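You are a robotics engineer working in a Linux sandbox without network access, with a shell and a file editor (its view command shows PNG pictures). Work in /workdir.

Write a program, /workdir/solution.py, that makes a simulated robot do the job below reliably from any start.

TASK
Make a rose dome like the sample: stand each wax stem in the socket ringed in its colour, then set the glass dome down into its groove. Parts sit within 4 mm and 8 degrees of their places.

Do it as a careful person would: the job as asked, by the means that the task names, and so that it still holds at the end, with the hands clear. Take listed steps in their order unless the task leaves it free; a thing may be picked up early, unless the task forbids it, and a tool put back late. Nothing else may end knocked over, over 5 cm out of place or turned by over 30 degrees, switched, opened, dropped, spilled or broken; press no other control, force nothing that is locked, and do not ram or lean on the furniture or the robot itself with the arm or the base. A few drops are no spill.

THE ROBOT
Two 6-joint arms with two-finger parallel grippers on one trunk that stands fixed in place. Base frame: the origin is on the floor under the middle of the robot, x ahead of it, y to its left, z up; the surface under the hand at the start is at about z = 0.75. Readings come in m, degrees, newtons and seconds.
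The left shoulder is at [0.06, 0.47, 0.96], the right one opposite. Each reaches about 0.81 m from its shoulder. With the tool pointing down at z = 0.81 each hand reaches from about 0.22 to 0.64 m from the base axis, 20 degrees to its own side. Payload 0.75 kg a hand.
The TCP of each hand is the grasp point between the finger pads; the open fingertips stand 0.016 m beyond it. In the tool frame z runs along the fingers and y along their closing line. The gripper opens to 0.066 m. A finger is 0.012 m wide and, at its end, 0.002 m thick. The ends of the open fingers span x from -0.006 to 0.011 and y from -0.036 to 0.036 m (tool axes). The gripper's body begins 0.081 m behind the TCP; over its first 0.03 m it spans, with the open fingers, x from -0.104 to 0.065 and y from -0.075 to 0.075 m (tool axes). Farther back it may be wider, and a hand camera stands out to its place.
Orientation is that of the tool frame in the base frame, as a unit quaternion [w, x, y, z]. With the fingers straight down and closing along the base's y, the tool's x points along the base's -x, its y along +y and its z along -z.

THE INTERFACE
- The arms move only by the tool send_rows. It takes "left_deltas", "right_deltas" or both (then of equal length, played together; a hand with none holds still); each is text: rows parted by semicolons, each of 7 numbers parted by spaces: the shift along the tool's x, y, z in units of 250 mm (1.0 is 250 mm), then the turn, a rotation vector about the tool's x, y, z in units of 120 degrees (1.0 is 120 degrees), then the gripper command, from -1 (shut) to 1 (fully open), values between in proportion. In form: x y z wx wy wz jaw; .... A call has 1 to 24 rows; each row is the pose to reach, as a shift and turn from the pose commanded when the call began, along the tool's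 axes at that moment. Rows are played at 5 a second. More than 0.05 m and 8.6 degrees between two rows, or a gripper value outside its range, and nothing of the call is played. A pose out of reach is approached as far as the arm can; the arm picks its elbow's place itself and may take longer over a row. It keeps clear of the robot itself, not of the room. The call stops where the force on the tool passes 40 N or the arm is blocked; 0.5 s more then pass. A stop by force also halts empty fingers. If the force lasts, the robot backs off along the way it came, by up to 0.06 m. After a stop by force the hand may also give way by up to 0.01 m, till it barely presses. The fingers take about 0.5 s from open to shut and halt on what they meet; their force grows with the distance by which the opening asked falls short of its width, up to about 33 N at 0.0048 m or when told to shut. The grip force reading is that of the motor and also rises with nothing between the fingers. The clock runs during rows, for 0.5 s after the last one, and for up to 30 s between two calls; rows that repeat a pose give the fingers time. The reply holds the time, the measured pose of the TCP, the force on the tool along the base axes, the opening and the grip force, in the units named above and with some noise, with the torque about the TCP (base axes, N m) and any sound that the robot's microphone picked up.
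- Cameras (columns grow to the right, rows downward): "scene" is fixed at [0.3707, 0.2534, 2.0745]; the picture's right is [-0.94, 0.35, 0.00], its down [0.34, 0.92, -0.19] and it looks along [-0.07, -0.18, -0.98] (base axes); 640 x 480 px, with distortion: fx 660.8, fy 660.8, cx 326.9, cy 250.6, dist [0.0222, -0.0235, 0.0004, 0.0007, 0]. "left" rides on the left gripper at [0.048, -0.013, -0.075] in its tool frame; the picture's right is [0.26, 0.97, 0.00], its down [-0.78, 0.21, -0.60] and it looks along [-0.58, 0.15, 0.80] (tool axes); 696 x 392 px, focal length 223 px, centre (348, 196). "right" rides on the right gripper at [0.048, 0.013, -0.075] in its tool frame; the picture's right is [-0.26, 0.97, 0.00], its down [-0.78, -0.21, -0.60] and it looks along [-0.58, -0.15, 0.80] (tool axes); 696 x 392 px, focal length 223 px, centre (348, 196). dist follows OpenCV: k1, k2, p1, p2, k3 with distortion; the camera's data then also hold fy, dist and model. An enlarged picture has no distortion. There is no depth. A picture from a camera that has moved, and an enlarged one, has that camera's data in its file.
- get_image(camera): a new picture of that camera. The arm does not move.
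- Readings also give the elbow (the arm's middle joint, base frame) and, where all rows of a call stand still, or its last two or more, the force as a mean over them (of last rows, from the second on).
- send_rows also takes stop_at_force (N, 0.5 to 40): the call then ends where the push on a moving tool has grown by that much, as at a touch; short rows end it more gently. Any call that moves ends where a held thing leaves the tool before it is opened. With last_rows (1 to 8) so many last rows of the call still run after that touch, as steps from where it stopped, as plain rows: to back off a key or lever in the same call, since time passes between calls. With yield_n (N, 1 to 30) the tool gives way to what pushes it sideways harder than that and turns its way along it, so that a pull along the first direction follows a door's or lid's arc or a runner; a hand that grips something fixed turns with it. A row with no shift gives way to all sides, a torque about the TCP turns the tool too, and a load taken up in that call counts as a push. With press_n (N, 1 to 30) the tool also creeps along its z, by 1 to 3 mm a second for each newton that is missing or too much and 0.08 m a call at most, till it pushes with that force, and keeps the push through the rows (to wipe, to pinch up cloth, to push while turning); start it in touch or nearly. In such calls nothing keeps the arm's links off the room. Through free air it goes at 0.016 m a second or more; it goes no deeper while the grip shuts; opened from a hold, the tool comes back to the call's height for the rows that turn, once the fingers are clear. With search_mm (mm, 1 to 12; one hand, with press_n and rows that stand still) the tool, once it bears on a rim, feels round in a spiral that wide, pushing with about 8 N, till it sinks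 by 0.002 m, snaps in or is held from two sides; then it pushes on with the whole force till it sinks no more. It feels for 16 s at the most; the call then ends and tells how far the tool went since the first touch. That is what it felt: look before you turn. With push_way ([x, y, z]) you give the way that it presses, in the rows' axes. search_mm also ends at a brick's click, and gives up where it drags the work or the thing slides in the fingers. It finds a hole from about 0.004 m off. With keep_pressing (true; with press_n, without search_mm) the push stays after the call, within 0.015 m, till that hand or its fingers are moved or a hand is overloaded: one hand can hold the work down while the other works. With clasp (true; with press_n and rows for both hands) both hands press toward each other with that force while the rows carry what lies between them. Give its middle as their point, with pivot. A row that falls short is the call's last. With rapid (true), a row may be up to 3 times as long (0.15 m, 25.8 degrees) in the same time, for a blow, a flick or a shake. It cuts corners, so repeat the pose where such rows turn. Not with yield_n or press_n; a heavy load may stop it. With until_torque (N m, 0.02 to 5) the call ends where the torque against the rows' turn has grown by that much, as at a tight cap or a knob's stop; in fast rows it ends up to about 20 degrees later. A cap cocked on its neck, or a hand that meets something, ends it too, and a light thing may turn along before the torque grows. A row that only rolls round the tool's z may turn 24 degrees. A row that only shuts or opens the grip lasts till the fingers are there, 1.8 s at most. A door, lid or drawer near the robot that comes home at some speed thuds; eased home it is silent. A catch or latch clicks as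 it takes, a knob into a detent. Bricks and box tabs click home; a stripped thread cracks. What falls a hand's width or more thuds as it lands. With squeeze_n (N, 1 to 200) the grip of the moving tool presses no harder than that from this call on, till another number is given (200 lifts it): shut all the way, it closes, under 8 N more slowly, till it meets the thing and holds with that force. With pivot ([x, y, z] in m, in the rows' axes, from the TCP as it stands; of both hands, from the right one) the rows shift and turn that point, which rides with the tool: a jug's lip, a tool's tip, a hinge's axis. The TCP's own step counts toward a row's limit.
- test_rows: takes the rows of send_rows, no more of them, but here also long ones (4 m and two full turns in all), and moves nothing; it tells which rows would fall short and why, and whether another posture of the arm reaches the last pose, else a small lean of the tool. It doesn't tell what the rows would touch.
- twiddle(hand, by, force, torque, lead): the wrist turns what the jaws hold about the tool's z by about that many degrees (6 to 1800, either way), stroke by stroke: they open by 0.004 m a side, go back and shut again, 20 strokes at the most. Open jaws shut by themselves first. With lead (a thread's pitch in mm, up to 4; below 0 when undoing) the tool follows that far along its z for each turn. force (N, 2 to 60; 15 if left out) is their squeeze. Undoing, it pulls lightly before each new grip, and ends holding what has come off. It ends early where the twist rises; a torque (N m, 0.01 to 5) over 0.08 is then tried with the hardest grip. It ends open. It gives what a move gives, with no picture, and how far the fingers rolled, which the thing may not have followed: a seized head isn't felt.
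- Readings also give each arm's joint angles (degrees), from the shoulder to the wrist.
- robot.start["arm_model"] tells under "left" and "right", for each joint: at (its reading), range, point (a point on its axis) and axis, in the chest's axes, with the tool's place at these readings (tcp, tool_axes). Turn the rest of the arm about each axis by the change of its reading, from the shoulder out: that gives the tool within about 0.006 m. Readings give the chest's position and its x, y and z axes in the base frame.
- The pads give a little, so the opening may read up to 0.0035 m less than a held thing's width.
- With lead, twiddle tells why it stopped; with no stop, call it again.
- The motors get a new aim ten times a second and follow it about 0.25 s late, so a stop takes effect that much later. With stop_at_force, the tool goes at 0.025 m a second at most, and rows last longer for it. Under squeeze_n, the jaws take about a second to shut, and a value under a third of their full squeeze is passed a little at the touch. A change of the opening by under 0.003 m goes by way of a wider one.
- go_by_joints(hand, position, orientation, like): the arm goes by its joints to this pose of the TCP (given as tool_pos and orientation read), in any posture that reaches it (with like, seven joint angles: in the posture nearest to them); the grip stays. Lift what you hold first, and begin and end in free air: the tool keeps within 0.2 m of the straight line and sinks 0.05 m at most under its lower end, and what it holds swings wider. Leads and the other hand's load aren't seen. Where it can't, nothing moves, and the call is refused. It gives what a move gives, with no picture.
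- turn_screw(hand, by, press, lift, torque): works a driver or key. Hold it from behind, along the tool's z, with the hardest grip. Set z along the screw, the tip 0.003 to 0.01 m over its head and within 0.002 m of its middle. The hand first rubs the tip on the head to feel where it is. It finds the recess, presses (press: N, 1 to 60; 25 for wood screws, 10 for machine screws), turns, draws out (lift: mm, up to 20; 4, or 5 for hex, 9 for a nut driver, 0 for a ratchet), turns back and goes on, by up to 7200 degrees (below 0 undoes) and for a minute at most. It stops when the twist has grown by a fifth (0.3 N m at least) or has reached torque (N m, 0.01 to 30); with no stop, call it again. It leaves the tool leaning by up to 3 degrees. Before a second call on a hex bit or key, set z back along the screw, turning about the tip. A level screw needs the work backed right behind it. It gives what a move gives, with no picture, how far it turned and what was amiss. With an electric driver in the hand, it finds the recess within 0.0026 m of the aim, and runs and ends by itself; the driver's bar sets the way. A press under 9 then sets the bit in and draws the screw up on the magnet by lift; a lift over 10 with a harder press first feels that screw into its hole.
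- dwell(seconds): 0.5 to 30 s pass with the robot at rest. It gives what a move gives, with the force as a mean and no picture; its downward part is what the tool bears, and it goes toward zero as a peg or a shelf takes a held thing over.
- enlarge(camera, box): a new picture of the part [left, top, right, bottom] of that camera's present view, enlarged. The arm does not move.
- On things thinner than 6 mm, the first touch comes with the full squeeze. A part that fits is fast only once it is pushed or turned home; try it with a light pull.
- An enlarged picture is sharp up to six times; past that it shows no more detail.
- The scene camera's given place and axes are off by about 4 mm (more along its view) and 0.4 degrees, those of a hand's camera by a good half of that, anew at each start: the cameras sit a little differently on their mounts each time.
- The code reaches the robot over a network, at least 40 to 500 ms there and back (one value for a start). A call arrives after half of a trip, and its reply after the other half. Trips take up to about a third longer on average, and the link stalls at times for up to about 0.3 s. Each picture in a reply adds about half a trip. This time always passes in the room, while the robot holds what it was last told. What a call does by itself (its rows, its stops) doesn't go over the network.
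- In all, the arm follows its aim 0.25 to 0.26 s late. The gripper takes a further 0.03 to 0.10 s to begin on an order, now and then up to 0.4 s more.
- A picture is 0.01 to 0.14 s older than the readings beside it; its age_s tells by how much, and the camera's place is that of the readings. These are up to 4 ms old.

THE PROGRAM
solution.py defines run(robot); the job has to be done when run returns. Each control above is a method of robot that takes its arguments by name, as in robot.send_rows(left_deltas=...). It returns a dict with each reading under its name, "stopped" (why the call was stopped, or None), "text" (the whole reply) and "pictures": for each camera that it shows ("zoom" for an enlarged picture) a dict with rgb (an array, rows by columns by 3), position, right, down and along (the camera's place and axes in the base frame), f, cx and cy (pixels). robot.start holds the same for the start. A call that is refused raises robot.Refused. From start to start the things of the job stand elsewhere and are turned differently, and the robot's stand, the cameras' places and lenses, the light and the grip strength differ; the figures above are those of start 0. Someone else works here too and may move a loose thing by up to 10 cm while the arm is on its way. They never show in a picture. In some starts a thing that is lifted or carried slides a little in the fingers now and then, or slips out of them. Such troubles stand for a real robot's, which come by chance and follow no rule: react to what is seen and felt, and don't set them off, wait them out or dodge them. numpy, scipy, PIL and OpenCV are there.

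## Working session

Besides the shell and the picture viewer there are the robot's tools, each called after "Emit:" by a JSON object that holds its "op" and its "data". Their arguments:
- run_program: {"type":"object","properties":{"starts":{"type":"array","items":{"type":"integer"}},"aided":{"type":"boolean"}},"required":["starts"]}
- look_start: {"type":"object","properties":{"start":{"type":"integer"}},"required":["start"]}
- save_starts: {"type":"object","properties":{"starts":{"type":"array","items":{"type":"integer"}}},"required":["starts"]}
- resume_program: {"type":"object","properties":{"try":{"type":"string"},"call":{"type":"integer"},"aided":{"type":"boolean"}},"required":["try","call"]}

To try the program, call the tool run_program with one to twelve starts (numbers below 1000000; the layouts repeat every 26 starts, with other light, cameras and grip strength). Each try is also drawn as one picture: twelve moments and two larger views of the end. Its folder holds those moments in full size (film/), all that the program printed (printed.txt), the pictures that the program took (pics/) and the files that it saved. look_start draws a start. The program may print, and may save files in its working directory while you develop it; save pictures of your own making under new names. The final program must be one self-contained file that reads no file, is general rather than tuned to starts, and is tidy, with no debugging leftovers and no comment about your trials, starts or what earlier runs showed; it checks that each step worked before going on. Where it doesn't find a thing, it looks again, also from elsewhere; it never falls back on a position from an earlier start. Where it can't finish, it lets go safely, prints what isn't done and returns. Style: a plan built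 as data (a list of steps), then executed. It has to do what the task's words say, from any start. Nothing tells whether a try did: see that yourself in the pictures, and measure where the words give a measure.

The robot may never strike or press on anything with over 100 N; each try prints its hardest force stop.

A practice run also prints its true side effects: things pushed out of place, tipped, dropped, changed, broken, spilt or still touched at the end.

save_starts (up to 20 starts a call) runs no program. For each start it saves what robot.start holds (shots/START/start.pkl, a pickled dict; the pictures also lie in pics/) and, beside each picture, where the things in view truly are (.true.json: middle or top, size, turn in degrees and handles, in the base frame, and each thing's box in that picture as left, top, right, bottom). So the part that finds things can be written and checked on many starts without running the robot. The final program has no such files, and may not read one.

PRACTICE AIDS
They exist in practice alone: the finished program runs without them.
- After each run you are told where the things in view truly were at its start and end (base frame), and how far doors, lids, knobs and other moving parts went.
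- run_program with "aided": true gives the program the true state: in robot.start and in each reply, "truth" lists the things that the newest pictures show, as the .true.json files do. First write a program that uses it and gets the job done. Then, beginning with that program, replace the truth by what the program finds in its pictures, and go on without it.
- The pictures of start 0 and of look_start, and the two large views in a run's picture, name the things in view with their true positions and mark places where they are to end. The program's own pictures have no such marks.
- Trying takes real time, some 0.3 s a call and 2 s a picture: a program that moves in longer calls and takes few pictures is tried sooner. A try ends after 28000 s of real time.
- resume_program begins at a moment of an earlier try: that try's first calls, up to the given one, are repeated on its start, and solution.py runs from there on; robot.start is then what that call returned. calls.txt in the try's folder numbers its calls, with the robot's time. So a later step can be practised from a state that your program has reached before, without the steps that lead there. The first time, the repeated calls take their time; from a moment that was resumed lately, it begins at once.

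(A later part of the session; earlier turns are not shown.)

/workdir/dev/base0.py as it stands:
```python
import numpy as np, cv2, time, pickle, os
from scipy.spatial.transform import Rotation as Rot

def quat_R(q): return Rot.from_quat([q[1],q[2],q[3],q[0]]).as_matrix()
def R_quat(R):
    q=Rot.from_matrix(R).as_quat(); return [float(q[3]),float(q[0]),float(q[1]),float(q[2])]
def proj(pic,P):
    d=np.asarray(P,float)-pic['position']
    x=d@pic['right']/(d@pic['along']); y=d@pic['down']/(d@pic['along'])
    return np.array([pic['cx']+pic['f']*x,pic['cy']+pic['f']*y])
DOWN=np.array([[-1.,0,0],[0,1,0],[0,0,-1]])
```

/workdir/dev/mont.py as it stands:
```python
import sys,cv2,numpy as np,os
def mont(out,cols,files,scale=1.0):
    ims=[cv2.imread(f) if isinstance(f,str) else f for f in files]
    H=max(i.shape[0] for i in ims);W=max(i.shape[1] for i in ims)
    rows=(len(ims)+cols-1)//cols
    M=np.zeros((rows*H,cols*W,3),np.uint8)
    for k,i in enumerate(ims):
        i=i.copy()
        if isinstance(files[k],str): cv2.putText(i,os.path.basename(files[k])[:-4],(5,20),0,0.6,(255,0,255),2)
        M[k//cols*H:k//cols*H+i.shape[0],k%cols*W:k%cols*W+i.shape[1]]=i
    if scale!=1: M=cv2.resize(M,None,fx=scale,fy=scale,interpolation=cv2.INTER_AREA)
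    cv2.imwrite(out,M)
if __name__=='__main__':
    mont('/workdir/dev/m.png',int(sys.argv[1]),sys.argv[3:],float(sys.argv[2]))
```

View /workdir/dev/m1.png

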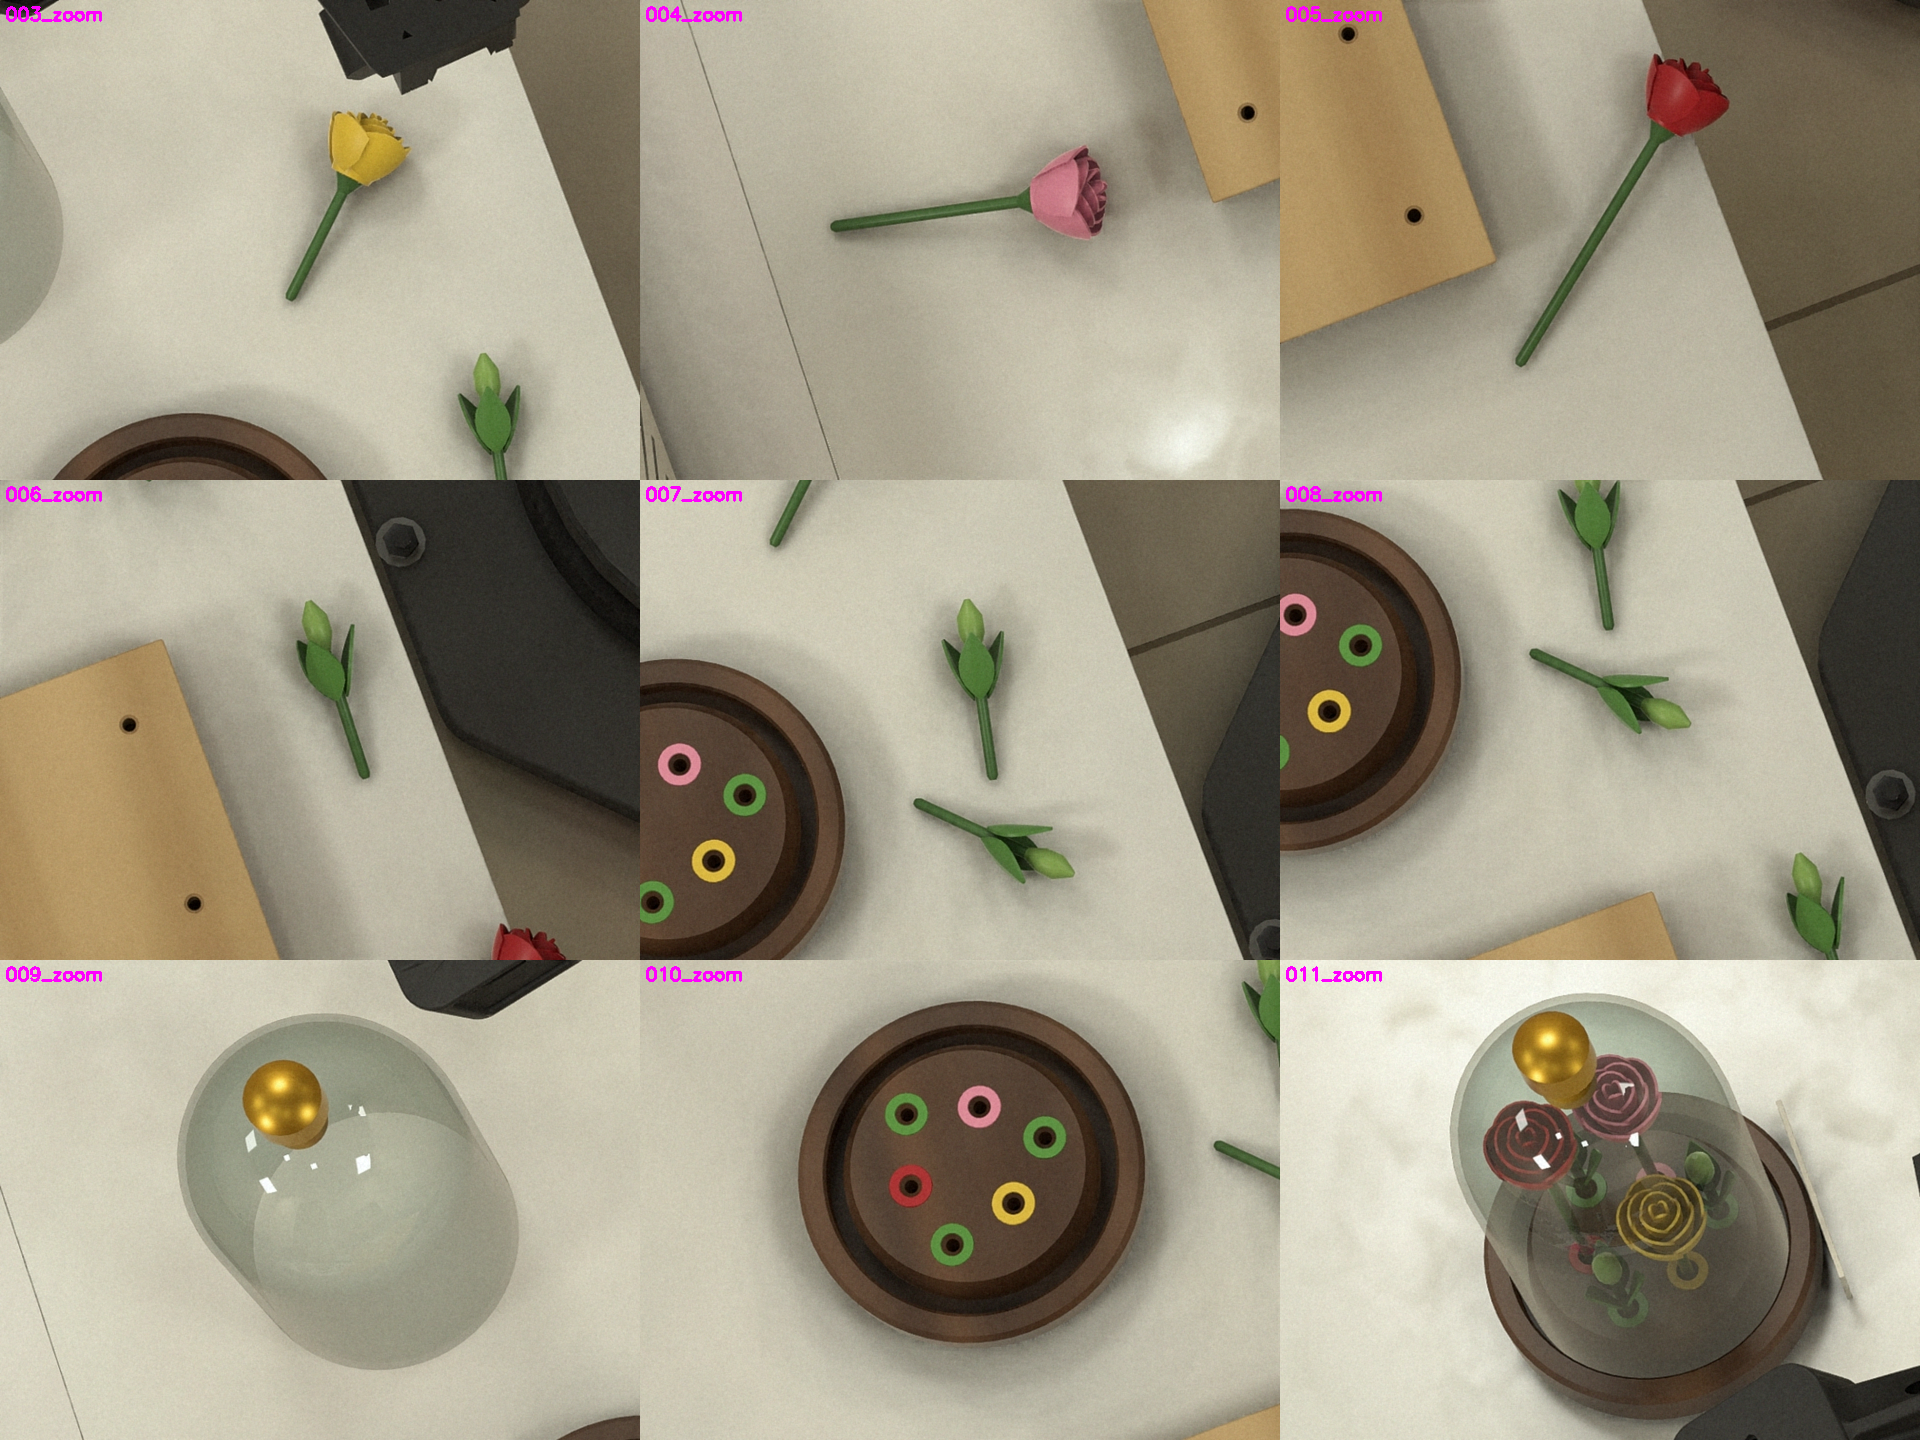

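View /workdir/dev/m.png

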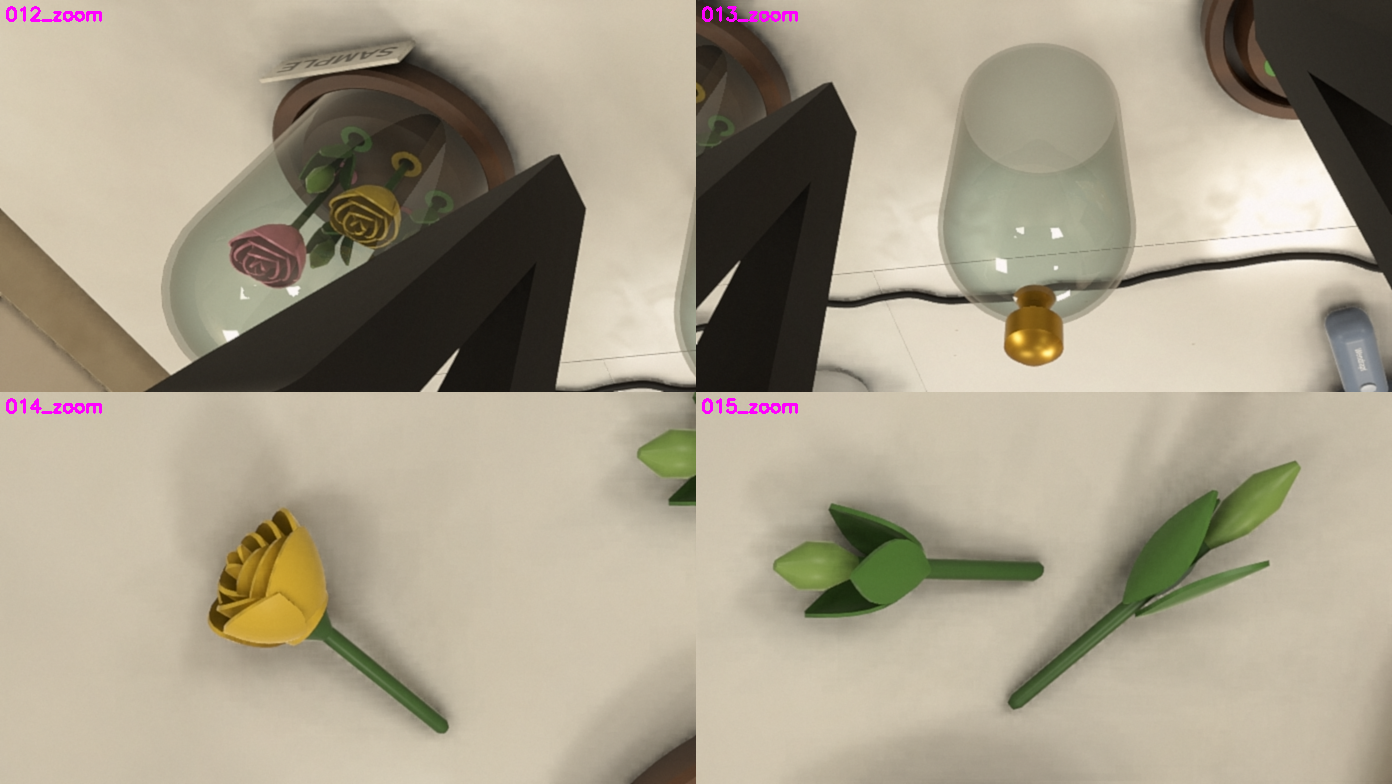

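```bash
cd /workdir; cat >> dev/base0.py <<'E'
SIDE={'left':-1,'right':1}
def Rz(a):
    c,s=np.cos(a),np.sin(a); return np.array([[c,-s,0],[s,c,0],[0,0,1.]])
def Ry(a):
    c,s=np.cos(a),np.sin(a); return np.array([[c,0,s],[0,1.,0],[-s,0,c]])
def Rx(a):
    c,s=np.cos(a),np.sin(a); return np.array([[1.,0,0],[0,c,-s],[0,s,c]])
rad=np.radians; deg=np.degrees
UP=np.hypot(.3,.06); UA=np.arctan2(.06,.3)
def shoulder(h): return np.array([0.06,-0.47*SIDE[h],0.96])
def fk(h,q):
    s=SIDE[h]; A=Rz(s*q[0])
    e=shoulder(h)+A@Ry(q[1])@[.06,0,.3]
    B=A@Ry(q[1]+q[2]); w=e+B[:,2]*.3
    R=B@Rz(s*q[3])@Ry(q[4])@Rz(s*q[5])
    return w+R[:,2]*.2,R
LO=rad([-175,-104,2,-175,-105,-175]);HI=rad([175,70,178,175,126,175])
def ik(h,p,R):
    s=SIDE[h]; w=p-R[:,2]*.2-shoulder(h)
    a=np.arctan2(w[1],w[0]); r=np.hypot(w[0],w[1]); d=np.linalg.norm(w)
    if d>UP+.3-1e-4: return []
    up=np.arctan2(r,w[2])-np.arccos((UP**2+d*d-.09)/(2*UP*d))
    fo=np.arctan2(r,w[2])+np.arccos((.09+d*d-UP**2)/(.6*d))
    M=(Rz(a)@Ry(fo)).T@R; out=[]
    for g in (1,-1):
        q=np.array([s*a,up-UA,fo-up+UA,s*np.arctan2(g*M[1,2],g*M[0,2]),g*np.arccos(np.clip(M[2,2],-1,1)),s*np.arctan2(g*M[2,1],-g*M[2,0])])
        if np.all(q>LO) and np.all(q<HI): out.append(q)
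    return out
def like(q):
    q=deg(q); return [float(x) for x in (q[0],q[1],0,q[2],q[3],q[4],q[5])]
def goj(robot,h,p,R,k=0):
    qs=ik(h,np.array(p),R); qs.sort(key=lambda q:abs(q[3]))
    return robot.go_by_joints(hand=h,position=[float(x) for x in p],orientation=R_quat(R),like=like(qs[k]))
def rows(robot,h,rs,**kw):
    return robot.send_rows(**{h+'_deltas':';'.join(' '.join('%.6f'%x for x in list(np.array(r[:3])/.25)+list(np.array(r[3:6])/rad(120))+[r[6]]) for r in rs)},**kw)
CAMP={'left':np.array([.048,-.013,-.075]),'right':np.array([.048,.013,-.075])}
CAMR={'left':np.array([[.26,.97,0],[-.78,.21,-.6],[-.58,.15,.8]]).T,'right':np.array([[-.26,.97,0],[-.78,-.21,-.6],[-.58,-.15,.8]]).T}
CAMR={k:Rot.from_matrix(v).as_matrix() for k,v in CAMR.items()}
def handcam(r,h):
    R=quat_R(r[h+'_orientation']);p=np.array(r[h+'_tool_pos']);C=R@CAMR[h]
    return dict(position=p+R@CAMP[h],right=C[:,0],down=C[:,1],along=C[:,2],f=222.8,cx=348.,cy=196.)
def zoom(robot,cam,pic,P,size):
    W,H=(640,480) if cam=='scene' else (696,392)
    u,v=proj(pic,P); hh=min(H/2,max(H/12,pic['f']*size/2/((P-pic['position'])@pic['along']))); hw=hh*W/H
    u=np.clip(u,hw,W-hw);v=np.clip(v,hh,H-hh)
    return robot.enlarge(camera=cam,box=[int(round(x)) for x in (u-hw,v-hh,u+hw,v+hh)])
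def strip(r): return {k:v for k,v in r.items() if k not in('pictures',)}
def thing(r,name): return [t for t in r['truth'] if name in t['name']]
E
cat dev/base0.py > solution.py; cat >> solution.py <<'E'
def run(robot):
    s=robot.start; sc=s['pictures']['scene']; log=[]
    t0=time.time()
    pl=np.array(thing(s,'plinth')[0]['centre']); pl[2]=0.778
    goj(robot,'right',[0.3,-0.55,1.1],DOWN)
    goj(robot,'left',[0.3,0.5,1.1],DOWN)
    if abs(pl[0]-0.445)<.002:
      for roll in (0,90,180-8):
        R=Rz(rad(-10))@Ry(rad(90))@Rz(rad(roll)); p=np.array([0.60,0.30,0.95])
        r=goj(robot,'left',p,R)
        for j in (1,-1):
            r=rows(robot,'left',[[0,0,0,0,0,0,j]])
            z=zoom(robot,'scene',sc,p-R[:,2]*.07,.3); log.append(('shape',strip(r),z['pictures']['zoom']))
            z=zoom(robot,'scene',sc,p-R[:,2]*.03,.1); log.append(('shape',strip(r),z['pictures']['zoom']))
    rng=np.random.default_rng(1)
    for h in ('left','right'):
        r=goj(robot,h,[pl[0]-.05,-0.2*SIDE[h],1.05],Ry(rad(15))@DOWN)
        for j in (1,0,-0.8,-1,1):
            r=rows(robot,h,[[0,0,0,0,0,0,j]])
            z=robot.enlarge(camera=h,box=[232,110,464,240]); log.append(('finger',h,strip(r),z['pictures']['zoom']))
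        n=0
        while n<30:
            az=np.arctan2(*(pl-shoulder(h))[1::-1])+rng.uniform(-1.2,1.2)
            R=Rz(az)@Ry(np.pi-rng.uniform(-.2,1.0))@Rz(rng.uniform(-2.8,2.8) if n%2 else rng.uniform(-.5,.5))
            d=rng.uniform(.18,.3)
            ray=np.array([-.048*rng.uniform(.5,.8),-CAMP[h][1],.09]);ray/=np.linalg.norm(ray)
            p=pl-R@(CAMP[h]+ray*d)
            low=min((p+R@np.array(c))[2] for c in [(x,y,-.08) for x in(-.12,.07) for y in (-.08,.08)]+[(0,0,.02)])
            qs=[q for q in ik(h,p,R) if abs(q[3])<1.7 and q[2]>.4]
            if not qs or low<(0.86 if h=='left' else 0.96): continue
            if h=='left' and low<.95 and min((p+R@np.array(c))[1] for c in [(x,y,z) for x in(-.12,.07) for y in (-.08,.08) for z in (-.08,-.15)])<pl[1]-.06: continue
            try:
                r=goj(robot,h,p,R)
            except robot.Refused as e:
                print('refused',e); continue
            n+=1
            z=zoom(robot,h,handcam(r,h),pl,.16); log.append(('cal',h,strip(r),z['pictures']['zoom'],p,R))
        R=Rz(np.arctan2(*(pl-shoulder(h))[1::-1])-.6*SIDE[h])@Ry(rad(135))
        r=goj(robot,h,pl+[0,0,.2 if h=='right' else .08],R); log.append(('step0',h,strip(r),pl+[0,0,.2 if h=='right' else .08],R))
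        for ax in range(3):
            for sg in (1,1,1,1,1,1,-1,-1,-1,-1,-1,-1,-1,-1):
                d=np.zeros(3);d[ax]=sg*.0015
                r=rows(robot,h,[list(R.T@d)+[0,0,0,1]]); log.append(('step',h,strip(r),d))
            r=robot.dwell(seconds=2); log.append(('step',h,strip(r),d*0))
        goj(robot,h,[0.3,-0.55*SIDE[h],1.1],DOWN)
    z=zoom(robot,'scene',sc,pl,.15); log.append(('plinth',strip(z),z['pictures']['zoom']))
    pickle.dump((strip(s),log),open('log.pkl','wb'))
    print(time.time()-t0)
E
```

```text
(no output)
```

Emit:
{"op": "run_program", "data": {"starts": [0,9,22], "aided": true}}

```text
start 0: the program ran to its end; ended at 290 s after 260 calls; force stops 0; side effects: none; picture: runs/005_start0/film.png
truly, at the start (base frame, m): yellow wax rose stem middle [0.356, -0.127, 0.759], turned -51.0 degrees; pink wax rose stem middle [0.541, 0.234, 0.759], turned -103.0 degrees; red wax rose stem middle [0.315, 0.259, 0.758], turned -53.0 degrees; green leaf sprig middle [0.308, 0.124, 0.756], turned -14.0 degrees; green leaf sprig middle [0.334, -0.032, 0.756], turned -17.0 degrees; green leaf sprig middle [0.345, 0.019, 0.756], turned 133.0 degrees; glass dome middle [0.491, -0.17, 0.833], turned 146.0 degrees; walnut plinth middle [0.445, -0.02, 0.764], turned -90.0 degrees; finished sample middle [0.439, -0.365, 0.838], turned -90.0 degrees; drying block middle [0.41, 0.175, 0.762], turned -90.0 degrees; warming plate cord middle [0.649, -0.24, 0.757]
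truly, at the end (base frame, m): yellow wax rose stem middle [0.356, -0.127, 0.759], turned -51.0 degrees; pink wax rose stem middle [0.541, 0.234, 0.759], turned -103.0 degrees; red wax rose stem middle [0.315, 0.259, 0.758], turned -53.0 degrees; green leaf sprig middle [0.308, 0.124, 0.756], turned -14.0 degrees; green leaf sprig middle [0.334, -0.032, 0.756], turned -17.0 degrees; green leaf sprig middle [0.345, 0.019, 0.756], turned 133.0 degrees; glass dome middle [0.491, -0.17, 0.833], turned 146.0 degrees; finished sample middle [0.439, -0.365, 0.838], turned -90.0 degrees
truly, parts that move: fan button slides from 0 (shut) to 2 (open) mm: -0 at the start, -0 to -0 on the way, -0 at the end; sprung tweezer leaf turns from 0 (shut) to 6 (open) degrees: -0 at the start, -0 to -0 on the way, -0 at the end; fan rotor turns from 0 (shut) to 360 (open) degrees: 0 at the start, 0 to 0 on the way, 0 at the end
232.64271450042725

start 9: the program ran to its end; ended at 349 s after 239 calls; force stops 0; side effects: none; picture: runs/005_start9/film.png
truly, at the start (base frame, m): yellow wax rose stem middle [0.358, 0.263, 0.759], turned -174.0 degrees; pink wax rose stem middle [0.38, 0.178, 0.759], turned -19.0 degrees; red wax rose stem middle [0.356, 0.093, 0.757], turned 57.0 degrees; green leaf sprig middle [0.657, 0.254, 0.756], turned -161.0 degrees; green leaf sprig middle [0.568, 0.341, 0.756], turned -100.0 degrees; green leaf sprig middle [0.569, 0.135, 0.756], turned 53.0 degrees; glass dome middle [0.521, -0.199, 0.833], turned 129.0 degrees; walnut plinth middle [0.495, -0.02, 0.764], turned -90.0 degrees; drying block middle [0.46, 0.175, 0.762], turned -90.0 degrees; finished sample middle [0.489, -0.365, 0.838], turned -90.0 degrees
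truly, at the end (base frame, m): yellow wax rose stem middle [0.358, 0.263, 0.759], turned -174.0 degrees; pink wax rose stem middle [0.38, 0.178, 0.759], turned -19.0 degrees; red wax rose stem middle [0.356, 0.093, 0.757], turned 57.0 degrees; green leaf sprig middle [0.657, 0.254, 0.756], turned -161.0 degrees; green leaf sprig middle [0.568, 0.341, 0.756], turned -100.0 degrees; green leaf sprig middle [0.569, 0.135, 0.756], turned 53.0 degrees; glass dome middle [0.521, -0.199, 0.833], turned 129.0 degrees; finished sample middle [0.489, -0.365, 0.838], turned -90.0 degrees
truly, parts that move: fan button slides from 0 (shut) to 2 (open) mm: -0 at the start, -0 to -0 on the way, -0 at the end; fan rotor turns from 0 (shut) to 360 (open) degrees: 0 at the start, 0 to 0 on the way, 0 at the end
261.085942029953

start 22: the program ran to its end; ended at 287 s after 239 calls; force stops 0; side effects: none; picture: runs/005_start22/film.png
truly, at the start (base frame, m): yellow wax rose stem middle [0.325, 0.342, 0.759], turned 80.0 degrees; pink wax rose stem middle [0.531, 0.113, 0.759], turned -16.0 degrees; red wax rose stem middle [0.266, 0.2, 0.759], turned -158.0 degrees; green leaf sprig middle [0.27, 0.018, 0.756], turned -2.0 degrees; green leaf sprig middle [0.483, 0.328, 0.756], turned -107.0 degrees; green leaf sprig middle [0.332, -0.119, 0.756], turned -149.0 degrees; glass dome middle [0.488, -0.176, 0.833], turned -97.0 degrees; walnut plinth middle [0.395, -0.02, 0.764], turned -90.0 degrees; drying block middle [0.36, 0.175, 0.762], turned -90.0 degrees; finished sample middle [0.389, -0.365, 0.838], turned -90.0 degrees; warming plate cord middle [0.599, -0.24, 0.757]; warming plate middle [0.688, 0.263, 0.804], turned -88.0 degrees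; fan button middle [0.704, 0.041, 0.779], slid to -0.0 (shut 0.0, open 0.002); blue hand fan middle [0.725, 0.047, 0.768], turned -74.0 degrees
truly, at the end (base frame, m): yellow wax rose stem middle [0.325, 0.342, 0.759], turned 80.0 degrees; pink wax rose stem middle [0.531, 0.113, 0.759], turned -16.0 degrees; red wax rose stem middle [0.266, 0.2, 0.759], turned -158.0 degrees; green leaf sprig middle [0.27, 0.018, 0.756], turned -2.0 degrees; green leaf sprig middle [0.483, 0.328, 0.756], turned -107.0 degrees; green leaf sprig middle [0.332, -0.119, 0.756], turned -149.0 degrees; glass dome middle [0.488, -0.176, 0.833], turned -97.0 degrees; finished sample middle [0.389, -0.365, 0.838], turned -90.0 degrees
truly, parts that move: fan button slides from 0 (shut) to 2 (open) mm: -0 at the start, -0 to -0 on the way, -0 at the end; fan rotor turns from 0 (shut) to 360 (open) degrees: 0 at the start, 0 to 0 on the way, 0 at the end
216.01652002334595
```

```bash
cd /workdir; ls runs runs/*start9
```

```text
runs:
002_start1
004_start0
005_start0
005_start22
005_start9

runs/005_start9:
calls.txt
film
film.png
log.pkl
pics
printed.txt
solution.py
```

```bash
cd /workdir; df -h . | tail -1; du -sh runs/*; cat > dev/a1.py <<'E'
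import sys; sys.path.insert(0,'dev')
from base0 import *
from mont import mont
s,log=pickle.load(open('runs/005_start0/log.pkl','rb'))
ims=[]
for e in log:
    if e[0]=='shape':
        r,pic=e[1],e[2]; im=(255*(pic['rgb'][:,:,::-1]/255.)**.6).astype(np.uint8).copy()
        R=quat_R(r['left_orientation']);p=np.array(r['left_tool_pos'])
        for k,c in enumerate([(0,0,255),(0,255,0),(255,0,0)]):
            cv2.line(im,tuple(proj(pic,p).astype(int)),tuple(proj(pic,p+R[:,k]*.02).astype(int)),c,1)
        ims.append(im)
mont('dev/m.png',3,[ims[i] for i in (0,2,3,4,6,7,5,10,11)])
ims=[(255*(e[3]['rgb'][:,:,::-1]/255.)**.6).astype(np.uint8) for e in log if e[0]=='finger']
mont('dev/m1.png',2,ims[:4])
E
python3 dev/a1.py
```

```text
/dev/vda        252G  1.8G   80G   3% /
1.3M	runs/002_start1
11M	runs/004_start0
100M	runs/005_start0
84M	runs/005_start22
89M	runs/005_start9
```

View /workdir/dev/m.png

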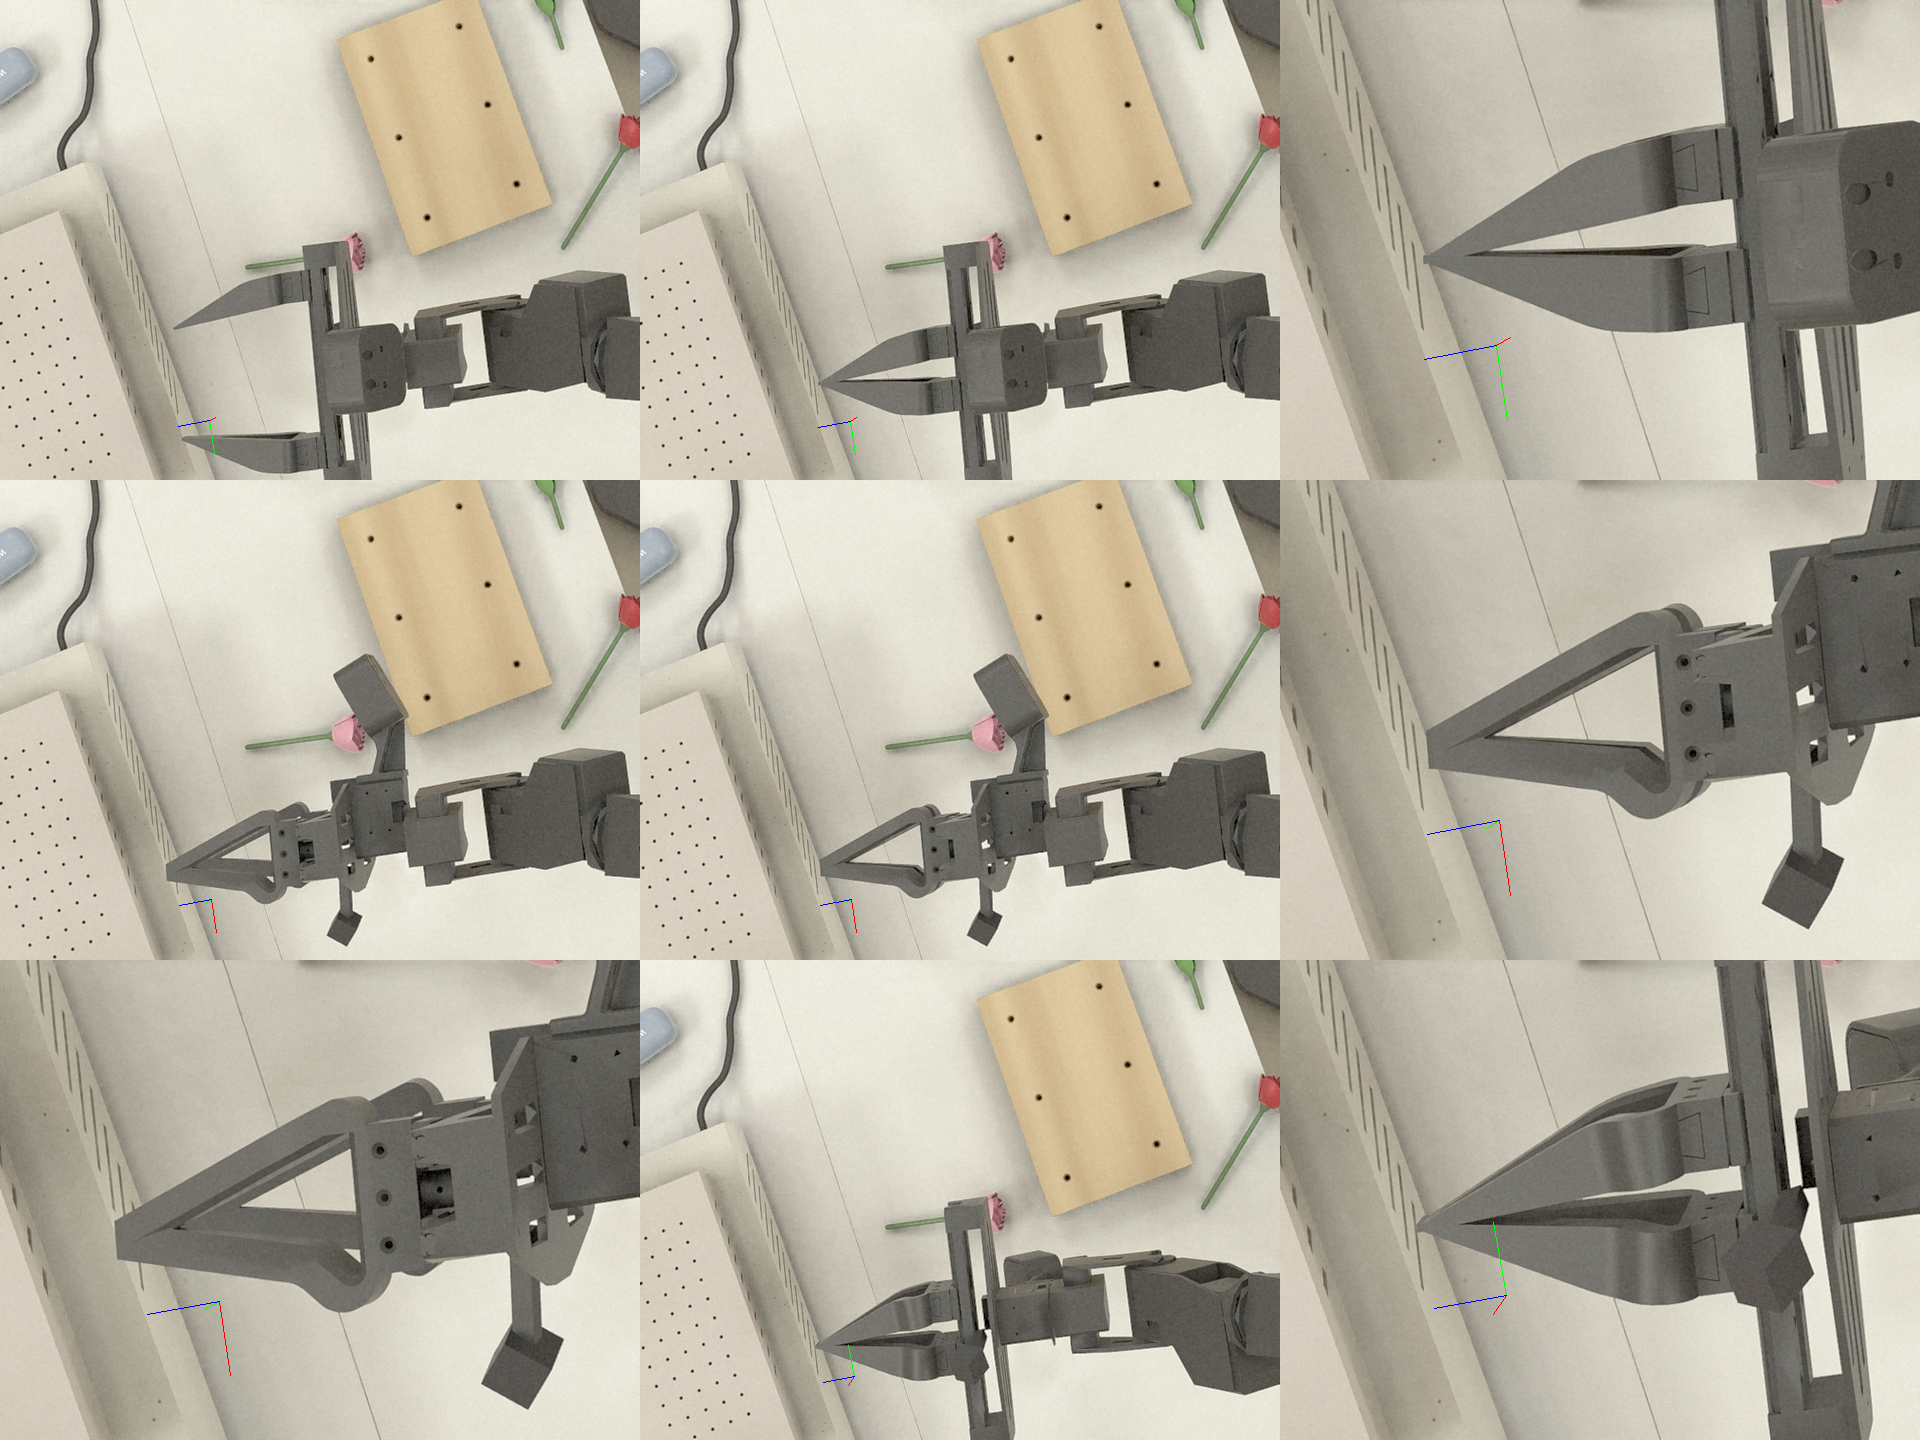

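View /workdir/dev/m1.png

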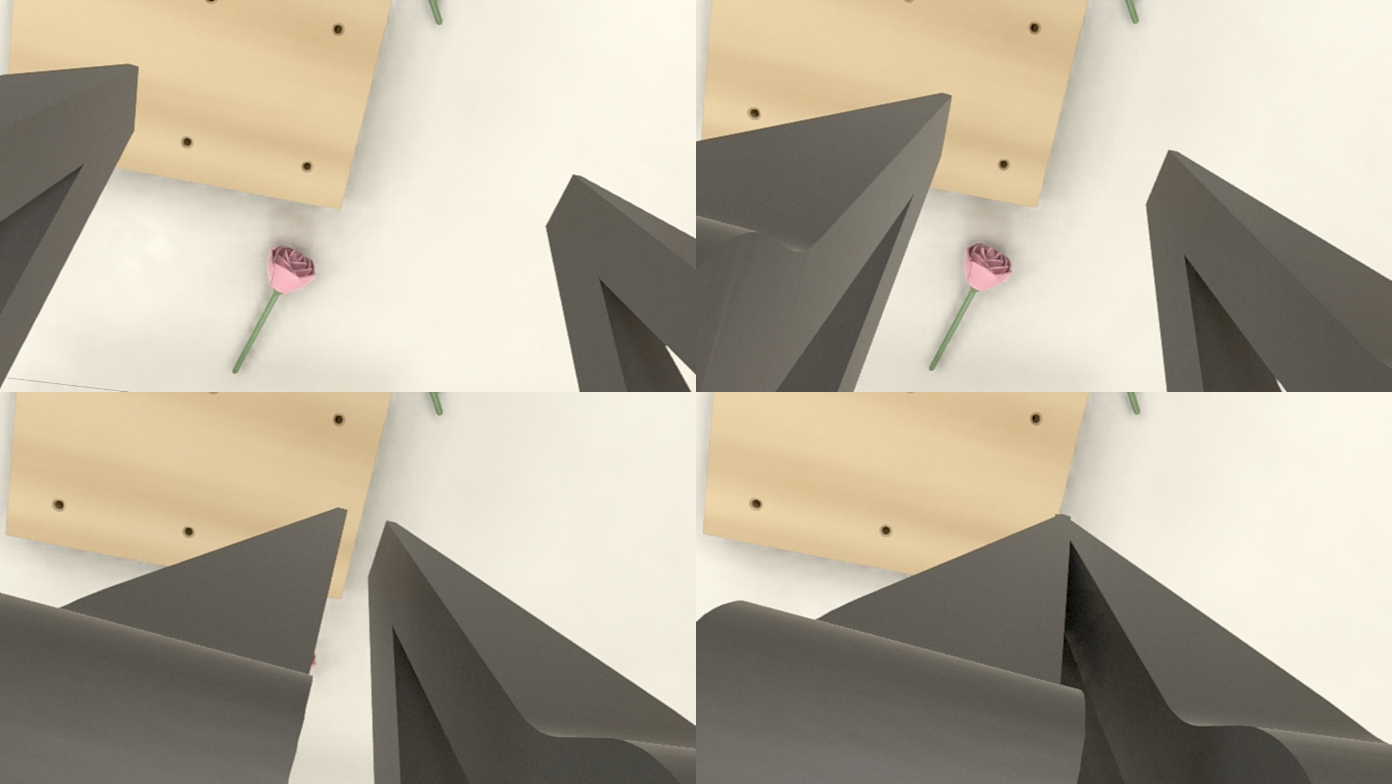

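```bash
cd /workdir; cat > dev/a2.py <<'E'
import sys; sys.path.insert(0,'dev')
from base0 import *
from mont import mont
ims=[]
for n in (0,9,22):
    s,log=pickle.load(open(f'runs/005_start{n}/log.pkl','rb'))
    c=[e for e in log if e[0]=='cal']
    c.sort(key=lambda e:(e[3]['position'][2]-.778)/np.linalg.norm(e[3]['position']-np.array(thing(s,'plinth')[0]['centre'])))
    ims+=[c[0][3]['rgb'][:,:,::-1],c[10][3]['rgb'][:,:,::-1]]
    if n==0:
      np.set_printoptions(precision=2,suppress=True,linewidth=200)
      for e in log:
        if e[0]=='step0': cmd=e[3].copy();R=e[4]
        if e[0]=='step': cmd=cmd+e[3]
        if e[0] in('step','step0') and e[1]=='left':
            h=e[1];r=e[2]; q=np.delete(r[h+'_joint angles'],2); qc=min(ik(h,cmd,R),key=lambda x:abs(deg(x)-q).sum())
            print(h,cmd*1000,(np.array(r[h+'_tool_pos'])-cmd)*1000,q-deg(qc),deg(qc),r[h+'_ft_force'],(fk(h,rad(q))[0]-r[h+'_tool_pos'])*1000)
mont('dev/m.png',2,ims)
E
python3 dev/a2.py
```

```text
left [445. -20. 858.] [ -1.5   5.8 -25.4] [-0.2   2.4  -0.09  0.52  0.05 -0.17] [ 60.8   42.7   75.19 -51.62  38.25  78.47] [4.7, -9.6, -3.2] [ 0.31 -0.44 -0.47]
left [446.5 -20.  858. ] [ -3.1   5.4 -24.7] [-0.06  2.16  0.27  0.26 -0.12  0.12] [ 60.66  42.84  74.93 -51.46  38.22  78.18] [4.8, -8.3, -2.8] [ 0.32 -0.47 -0.5 ]
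left [448. -20. 858.] [ -4.6   5.4 -24.5] [ 0.09  2.03  0.53  0.1  -0.1   0.31] [ 60.51  42.97  74.67 -51.3   38.2   77.89] [2.0, -4.6, -3.4] [ 0.32 -0.47 -0.7 ]
left [449.5 -20.  858. ] [ -5.4   5.9 -24.3] [ 0.13  1.79  0.9  -0.06 -0.08  0.4 ] [ 60.37  43.11  74.4  -51.14  38.18  77.6 ] [1.9, -4.2, -2.1] [ 0.32 -0.04 -0.46]
left [451. -20. 858.] [ -6.1   6.5 -24.4] [ 0.18  1.65  1.07 -0.03 -0.06  0.3 ] [ 60.22  43.25  74.13 -50.97  38.16  77.3 ] [-0.6, 0.6, -3.1] [ 0.3  -0.41 -0.02]
left [452.5 -20.  858. ] [ -5.4   6.2 -22. ] [ 0.12  1.51  1.04  0.01 -0.05  0.19] [ 60.08  43.39  73.86 -50.81  38.15  77.01] [-1.2, 2.7, -1.5] [ 0.24 -0.1  -0.84]
left [454. -20. 858.] [ -5.7   6.6 -21.6] [ 0.17  1.37  1.21 -0.06 -0.03  0.29] [ 59.93  43.53  73.59 -50.64  38.13  76.71] [-2.3, 2.7, -1.3] [-0.02 -0.26 -0.76]
left [452.5 -20.  858. ] [ -3.7   5.5 -19.7] [ 0.02  1.51  0.64  0.21 -0.05 -0.21] [ 60.08  43.39  73.86 -50.81  38.15  77.01] [0.2, -0.9, -1.3] [ 0.08 -0.49 -0.93]
left [451. -20. 858.] [ -2.1   5.4 -19.5] [-0.12  1.65  0.37  0.37 -0.06 -0.1 ] [ 60.22  43.25  74.13 -50.97  38.16  77.3 ] [2.2, -3.9, -1.9] [-0.02 -0.39 -1.13]
left [449.5 -20.  858. ] [ -0.5   5.4 -19.2] [-0.27  1.79  0.1   0.44 -0.08 -0.3 ] [ 60.37  43.11  74.4  -51.14  38.18  77.6 ] [4.2, -6.5, -0.8] [ 0.04 -0.39 -1.28]
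left [448. -20. 858.] [ -0.9   5.  -20.5] [-0.21  1.83  0.03  0.5  -0.1  -0.19] [ 60.51  42.97  74.67 -51.3   38.2   77.89] [3.7, -7.0, -2.1] [ 0.01 -0.65 -0.02]
left [446.5 -20.  858. ] [ -0.5   4.2 -20.6] [-0.26  1.96 -0.13  0.56 -0.12 -0.38] [ 60.66  42.84  74.93 -51.46  38.22  78.18] [3.6, -6.6, -1.8] [ 0.16 -0.08 -0.4 ]
left [445. -20. 858.] [ -1.5   4.2 -21.8] [-0.2   2.1  -0.09  0.52 -0.15 -0.27] [ 60.8   42.7   75.19 -51.62  38.25  78.47] [5.3, -7.3, -3.5] [ 0.53 -0.1  -0.79]
left [443.5 -20.  858. ] [ -0.7   4.6 -22.7] [-0.25  2.23 -0.15  0.48 -0.17 -0.26] [ 60.95  42.57  75.45 -51.78  38.27  78.76] [4.2, -8.5, -3.5] [ 0.19 -0.28 -0.85]
left [442. -20. 858.] [ -0.8   4.6 -23.7] [-0.3   2.37 -0.21  0.44 -0.2  -0.35] [ 61.1   42.43  75.71 -51.94  38.3   79.05] [4.5, -8.5, -3.6] [ 0.75 -0.06 -0.8 ]
left [442. -20. 858.] [ -1.    4.8 -23.3] [-0.2   2.27 -0.11  0.44 -0.2  -0.35] [ 61.1   42.43  75.71 -51.94  38.3   79.05] [4.8, -7.8, -3.8] [-0.04 -0.67 -0.76]
left [442.  -18.5 858. ] [ -1.6   5.8 -25.5] [-0.12  2.4   0.03  0.24  0.1  -0.06] [ 61.02  42.2   76.17 -52.14  38.1   79.26] [4.3, -8.4, -3.9] [-0.16 -0.33 -0.67]
left [442. -17. 858.] [ -2.4   4.7 -25.1] [-0.03  2.44 -0.23  0.45  0.19 -0.27] [ 60.93  41.96  76.63 -52.35  37.91  79.47] [4.3, -9.4, -4.1] [ 0.29 -0.55 -0.15]
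left [442.  -15.5 858. ] [ -3.1   4.1 -25. ] [ 0.05  2.48 -0.19  0.46  0.18 -0.29] [ 60.85  41.72  77.09 -52.56  37.72  79.69] [4.2, -10.0, -3.3] [ 0.14 -0.26 -0.86]
left [442. -14. 858.] [ -3.5   3.1 -24.2] [ 0.13  2.41 -0.34  0.56  0.27 -0.5 ] [ 60.77  41.49  77.54 -52.76  37.53  79.9 ] [4.6, -9.3, -4.0] [ 0.19 -0.31 -0.16]
left [442.  -12.5 858. ] [ -3.8   3.1 -24.2] [ 0.11  2.45 -0.29  0.57  0.16 -0.41] [ 60.69  41.25  77.99 -52.97  37.34  80.11] [3.5, -9.3, -3.5] [ 0.4  -0.29 -0.74]
left [442. -11. 858.] [ -3.6   3.1 -24. ] [ 0.1   2.48 -0.34  0.68  0.25 -0.52] [ 60.6   41.02  78.44 -53.18  37.15  80.32] [4.7, -9.3, -3.1] [ 0.31 -0.03 -1.12]
left [442.  -12.5 858. ] [ -3.5   4.6 -23.8] [ 0.01  2.15  0.11  0.37  0.06 -0.31] [ 60.69  41.25  77.99 -52.97  37.34  80.11] [1.5, -3.7, -3.1] [ 0.48 -0.24 -0.13]
left [442. -14. 858.] [ -3.5   6.  -23.5] [-0.07  1.91  0.56  0.26 -0.13 -0.1 ] [ 60.77  41.49  77.54 -52.76  37.53  79.9 ] [0.1, 0.7, -2.6] [ 0.32 -0.12 -0.57]
left [442.  -15.5 858. ] [ -2.9   5.8 -21.1] [-0.15  1.68  0.61  0.26 -0.22 -0.19] [ 60.85  41.72  77.09 -52.56  37.72  79.69] [-1.7, 3.1, -1.3] [ 0.5   0.11 -0.82]
left [442. -17. 858.] [ -1.9   6.1 -19. ] [-0.23  1.44  0.67  0.15 -0.31  0.03] [ 60.93  41.96  76.63 -52.35  37.91  79.47] [-1.9, 3.4, -0.9] [ 0.43 -0.16 -0.63]
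left [442.  -18.5 858. ] [ -1.3   6.7 -17.1] [-0.32  1.2   0.83  0.14 -0.3   0.04] [ 61.02  42.2   76.17 -52.14  38.1   79.26] [-2.0, 4.1, -0.2] [ 0.39  0.08 -1.02]
left [442. -20. 858.] [ -0.6   6.1 -13.9] [-0.3   0.97  0.69  0.14 -0.3  -0.05] [ 61.1   42.43  75.71 -51.94  38.3   79.05] [-2.7, 5.6, 0.4] [ 0.16 -0.48 -0.85]
left [442.  -21.5 858. ] [ -0.9   5.4 -11.2] [-0.28  0.72  0.66  0.23 -0.19 -0.23] [ 61.18  42.68  75.24 -51.73  38.49  78.83] [-3.8, 6.3, 1.5] [ 0.55 -0.12 -0.97]
left [442. -23. 858.] [ -1.5   5.3 -10.2] [-0.16  0.48  0.93  0.02 -0.29 -0.02] [ 61.26  42.92  74.77 -51.52  38.69  78.62] [-3.2, 7.3, 1.3] [-0.   -0.39 -0.75]
left [442. -23. 858.] [ -1.5   5.  -10. ] [-0.16  0.48  0.83  0.12 -0.19 -0.02] [ 61.26  42.92  74.77 -51.52  38.69  78.62] [-3.2, 5.7, 1.4] [ 0.14 -0.19 -0.51]
left [442.  -23.  859.5] [ -1.5   4.9 -11.5] [-0.16  0.63  0.87 -0.06 -0.3   0.22] [ 61.26  42.77  74.73 -51.34  38.8   78.38] [-2.8, 5.7, 1.8] [ 0.14 -0.09 -0.51]
left [442. -23. 861.] [ -1.5   4.8 -12.4] [-0.16  0.77  0.71  0.16 -0.32 -0.05] [ 61.26  42.63  74.69 -51.16  38.92  78.15] [-3.5, 6.9, 0.3] [ 0.04 -0.51 -0.49]
left [442.  -23.  862.5] [ -1.5   5.  -13.9] [-0.16  0.91  0.76  0.08 -0.24  0.18] [ 61.26  42.49  74.64 -50.98  39.04  77.92] [-2.2, 2.9, -0.7] [-0.01 -0.02 -0.73]
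left [442. -23. 864.] [ -2.1   5.3 -15.9] [-0.16  1.06  0.7   0.2  -0.26 -0.08] [ 61.26  42.34  74.6  -50.8   39.16  77.68] [-3.2, 5.3, -1.3] [ 0.4  -0.4  -0.09]
left [442.  -23.  865.5] [ -2.    5.3 -17. ] [-0.16  1.2   0.65  0.12 -0.28  0.05] [ 61.26  42.2   74.55 -50.62  39.28  77.45] [-2.6, 4.7, -0.4] [ 0.43 -0.5  -0.05]
left [442. -23. 867.] [ -2.1   5.6 -18.4] [-0.16  1.34  0.7   0.24 -0.2  -0.02] [ 61.26  42.06  74.5  -50.44  39.4   77.22] [-2.4, 4.3, -1.3] [ 0.15 -0.1  -0.69]
left [442.  -23.  865.5] [ -1.9   5.4 -16.8] [-0.16  1.2   0.55  0.42 -0.08 -0.25] [ 61.26  42.2   74.55 -50.62  39.28  77.45] [-0.9, 2.4, -0.2] [ 0.19 -0.34 -0.16]
left [442. -23. 864.] [ -1.8   5.3 -15.1] [-0.16  1.06  0.5   0.5   0.04 -0.28] [ 61.26  42.34  74.6  -50.8   39.16  77.68] [-1.0, 2.2, 0.1] [ 0.25 -0.25 -0.21]
left [442.  -23.  862.5] [ -1.8   5.1 -13.1] [-0.06  0.91  0.46  0.38  0.16 -0.12] [ 61.26  42.49  74.64 -50.98  39.04  77.92] [0.3, -1.1, 0.4] [-0.11 -0.72 -0.27]
left [442. -23. 861.] [ -1.8   4.6 -11.5] [-0.06  0.77  0.41  0.56  0.18 -0.25] [ 61.26  42.63  74.69 -51.16  38.92  78.15] [-1.4, 1.8, 1.9] [-0.16 -0.56 -0.32]
left [442.  -23.  859.5] [-1.7  4.2 -9.5] [-0.06  0.63  0.37  0.54  0.2  -0.38] [ 61.26  42.77  74.73 -51.34  38.8   78.38] [-1.7, 4.0, 1.4] [ 0.01 -0.51 -0.47]
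left [442. -23. 858.] [-1.5  4.  -7.7] [-0.06  0.58  0.33  0.52  0.21 -0.32] [ 61.26  42.92  74.77 -51.52  38.69  78.62] [-0.7, 1.1, 2.6] [-0.02 -0.49 -1.5 ]
left [442.  -23.  856.5] [-1.   3.3 -6.3] [-0.06  0.43  0.29  0.51  0.13 -0.25] [ 61.26  43.07  74.81 -51.71  38.57  78.85] [-0.9, 0.5, 2.2] [-0.31 -0.49 -1.01]
left [442. -23. 855.] [-1.   3.3 -6.5] [-0.06  0.49  0.25  0.39  0.14 -0.09] [ 61.26  43.21  74.85 -51.89  38.46  79.09] [-0.9, 0.5, 2.5] [-0.07 -0.51 -0.96]
left [442. -23. 855.] [-1.3  3.3 -7.7] [-0.06  0.59  0.25  0.39  0.14 -0.09] [ 61.26  43.21  74.85 -51.89  38.46  79.09] [-0.3, 2.0, 1.6] [ 0.13 -0.33 -0.83]
```

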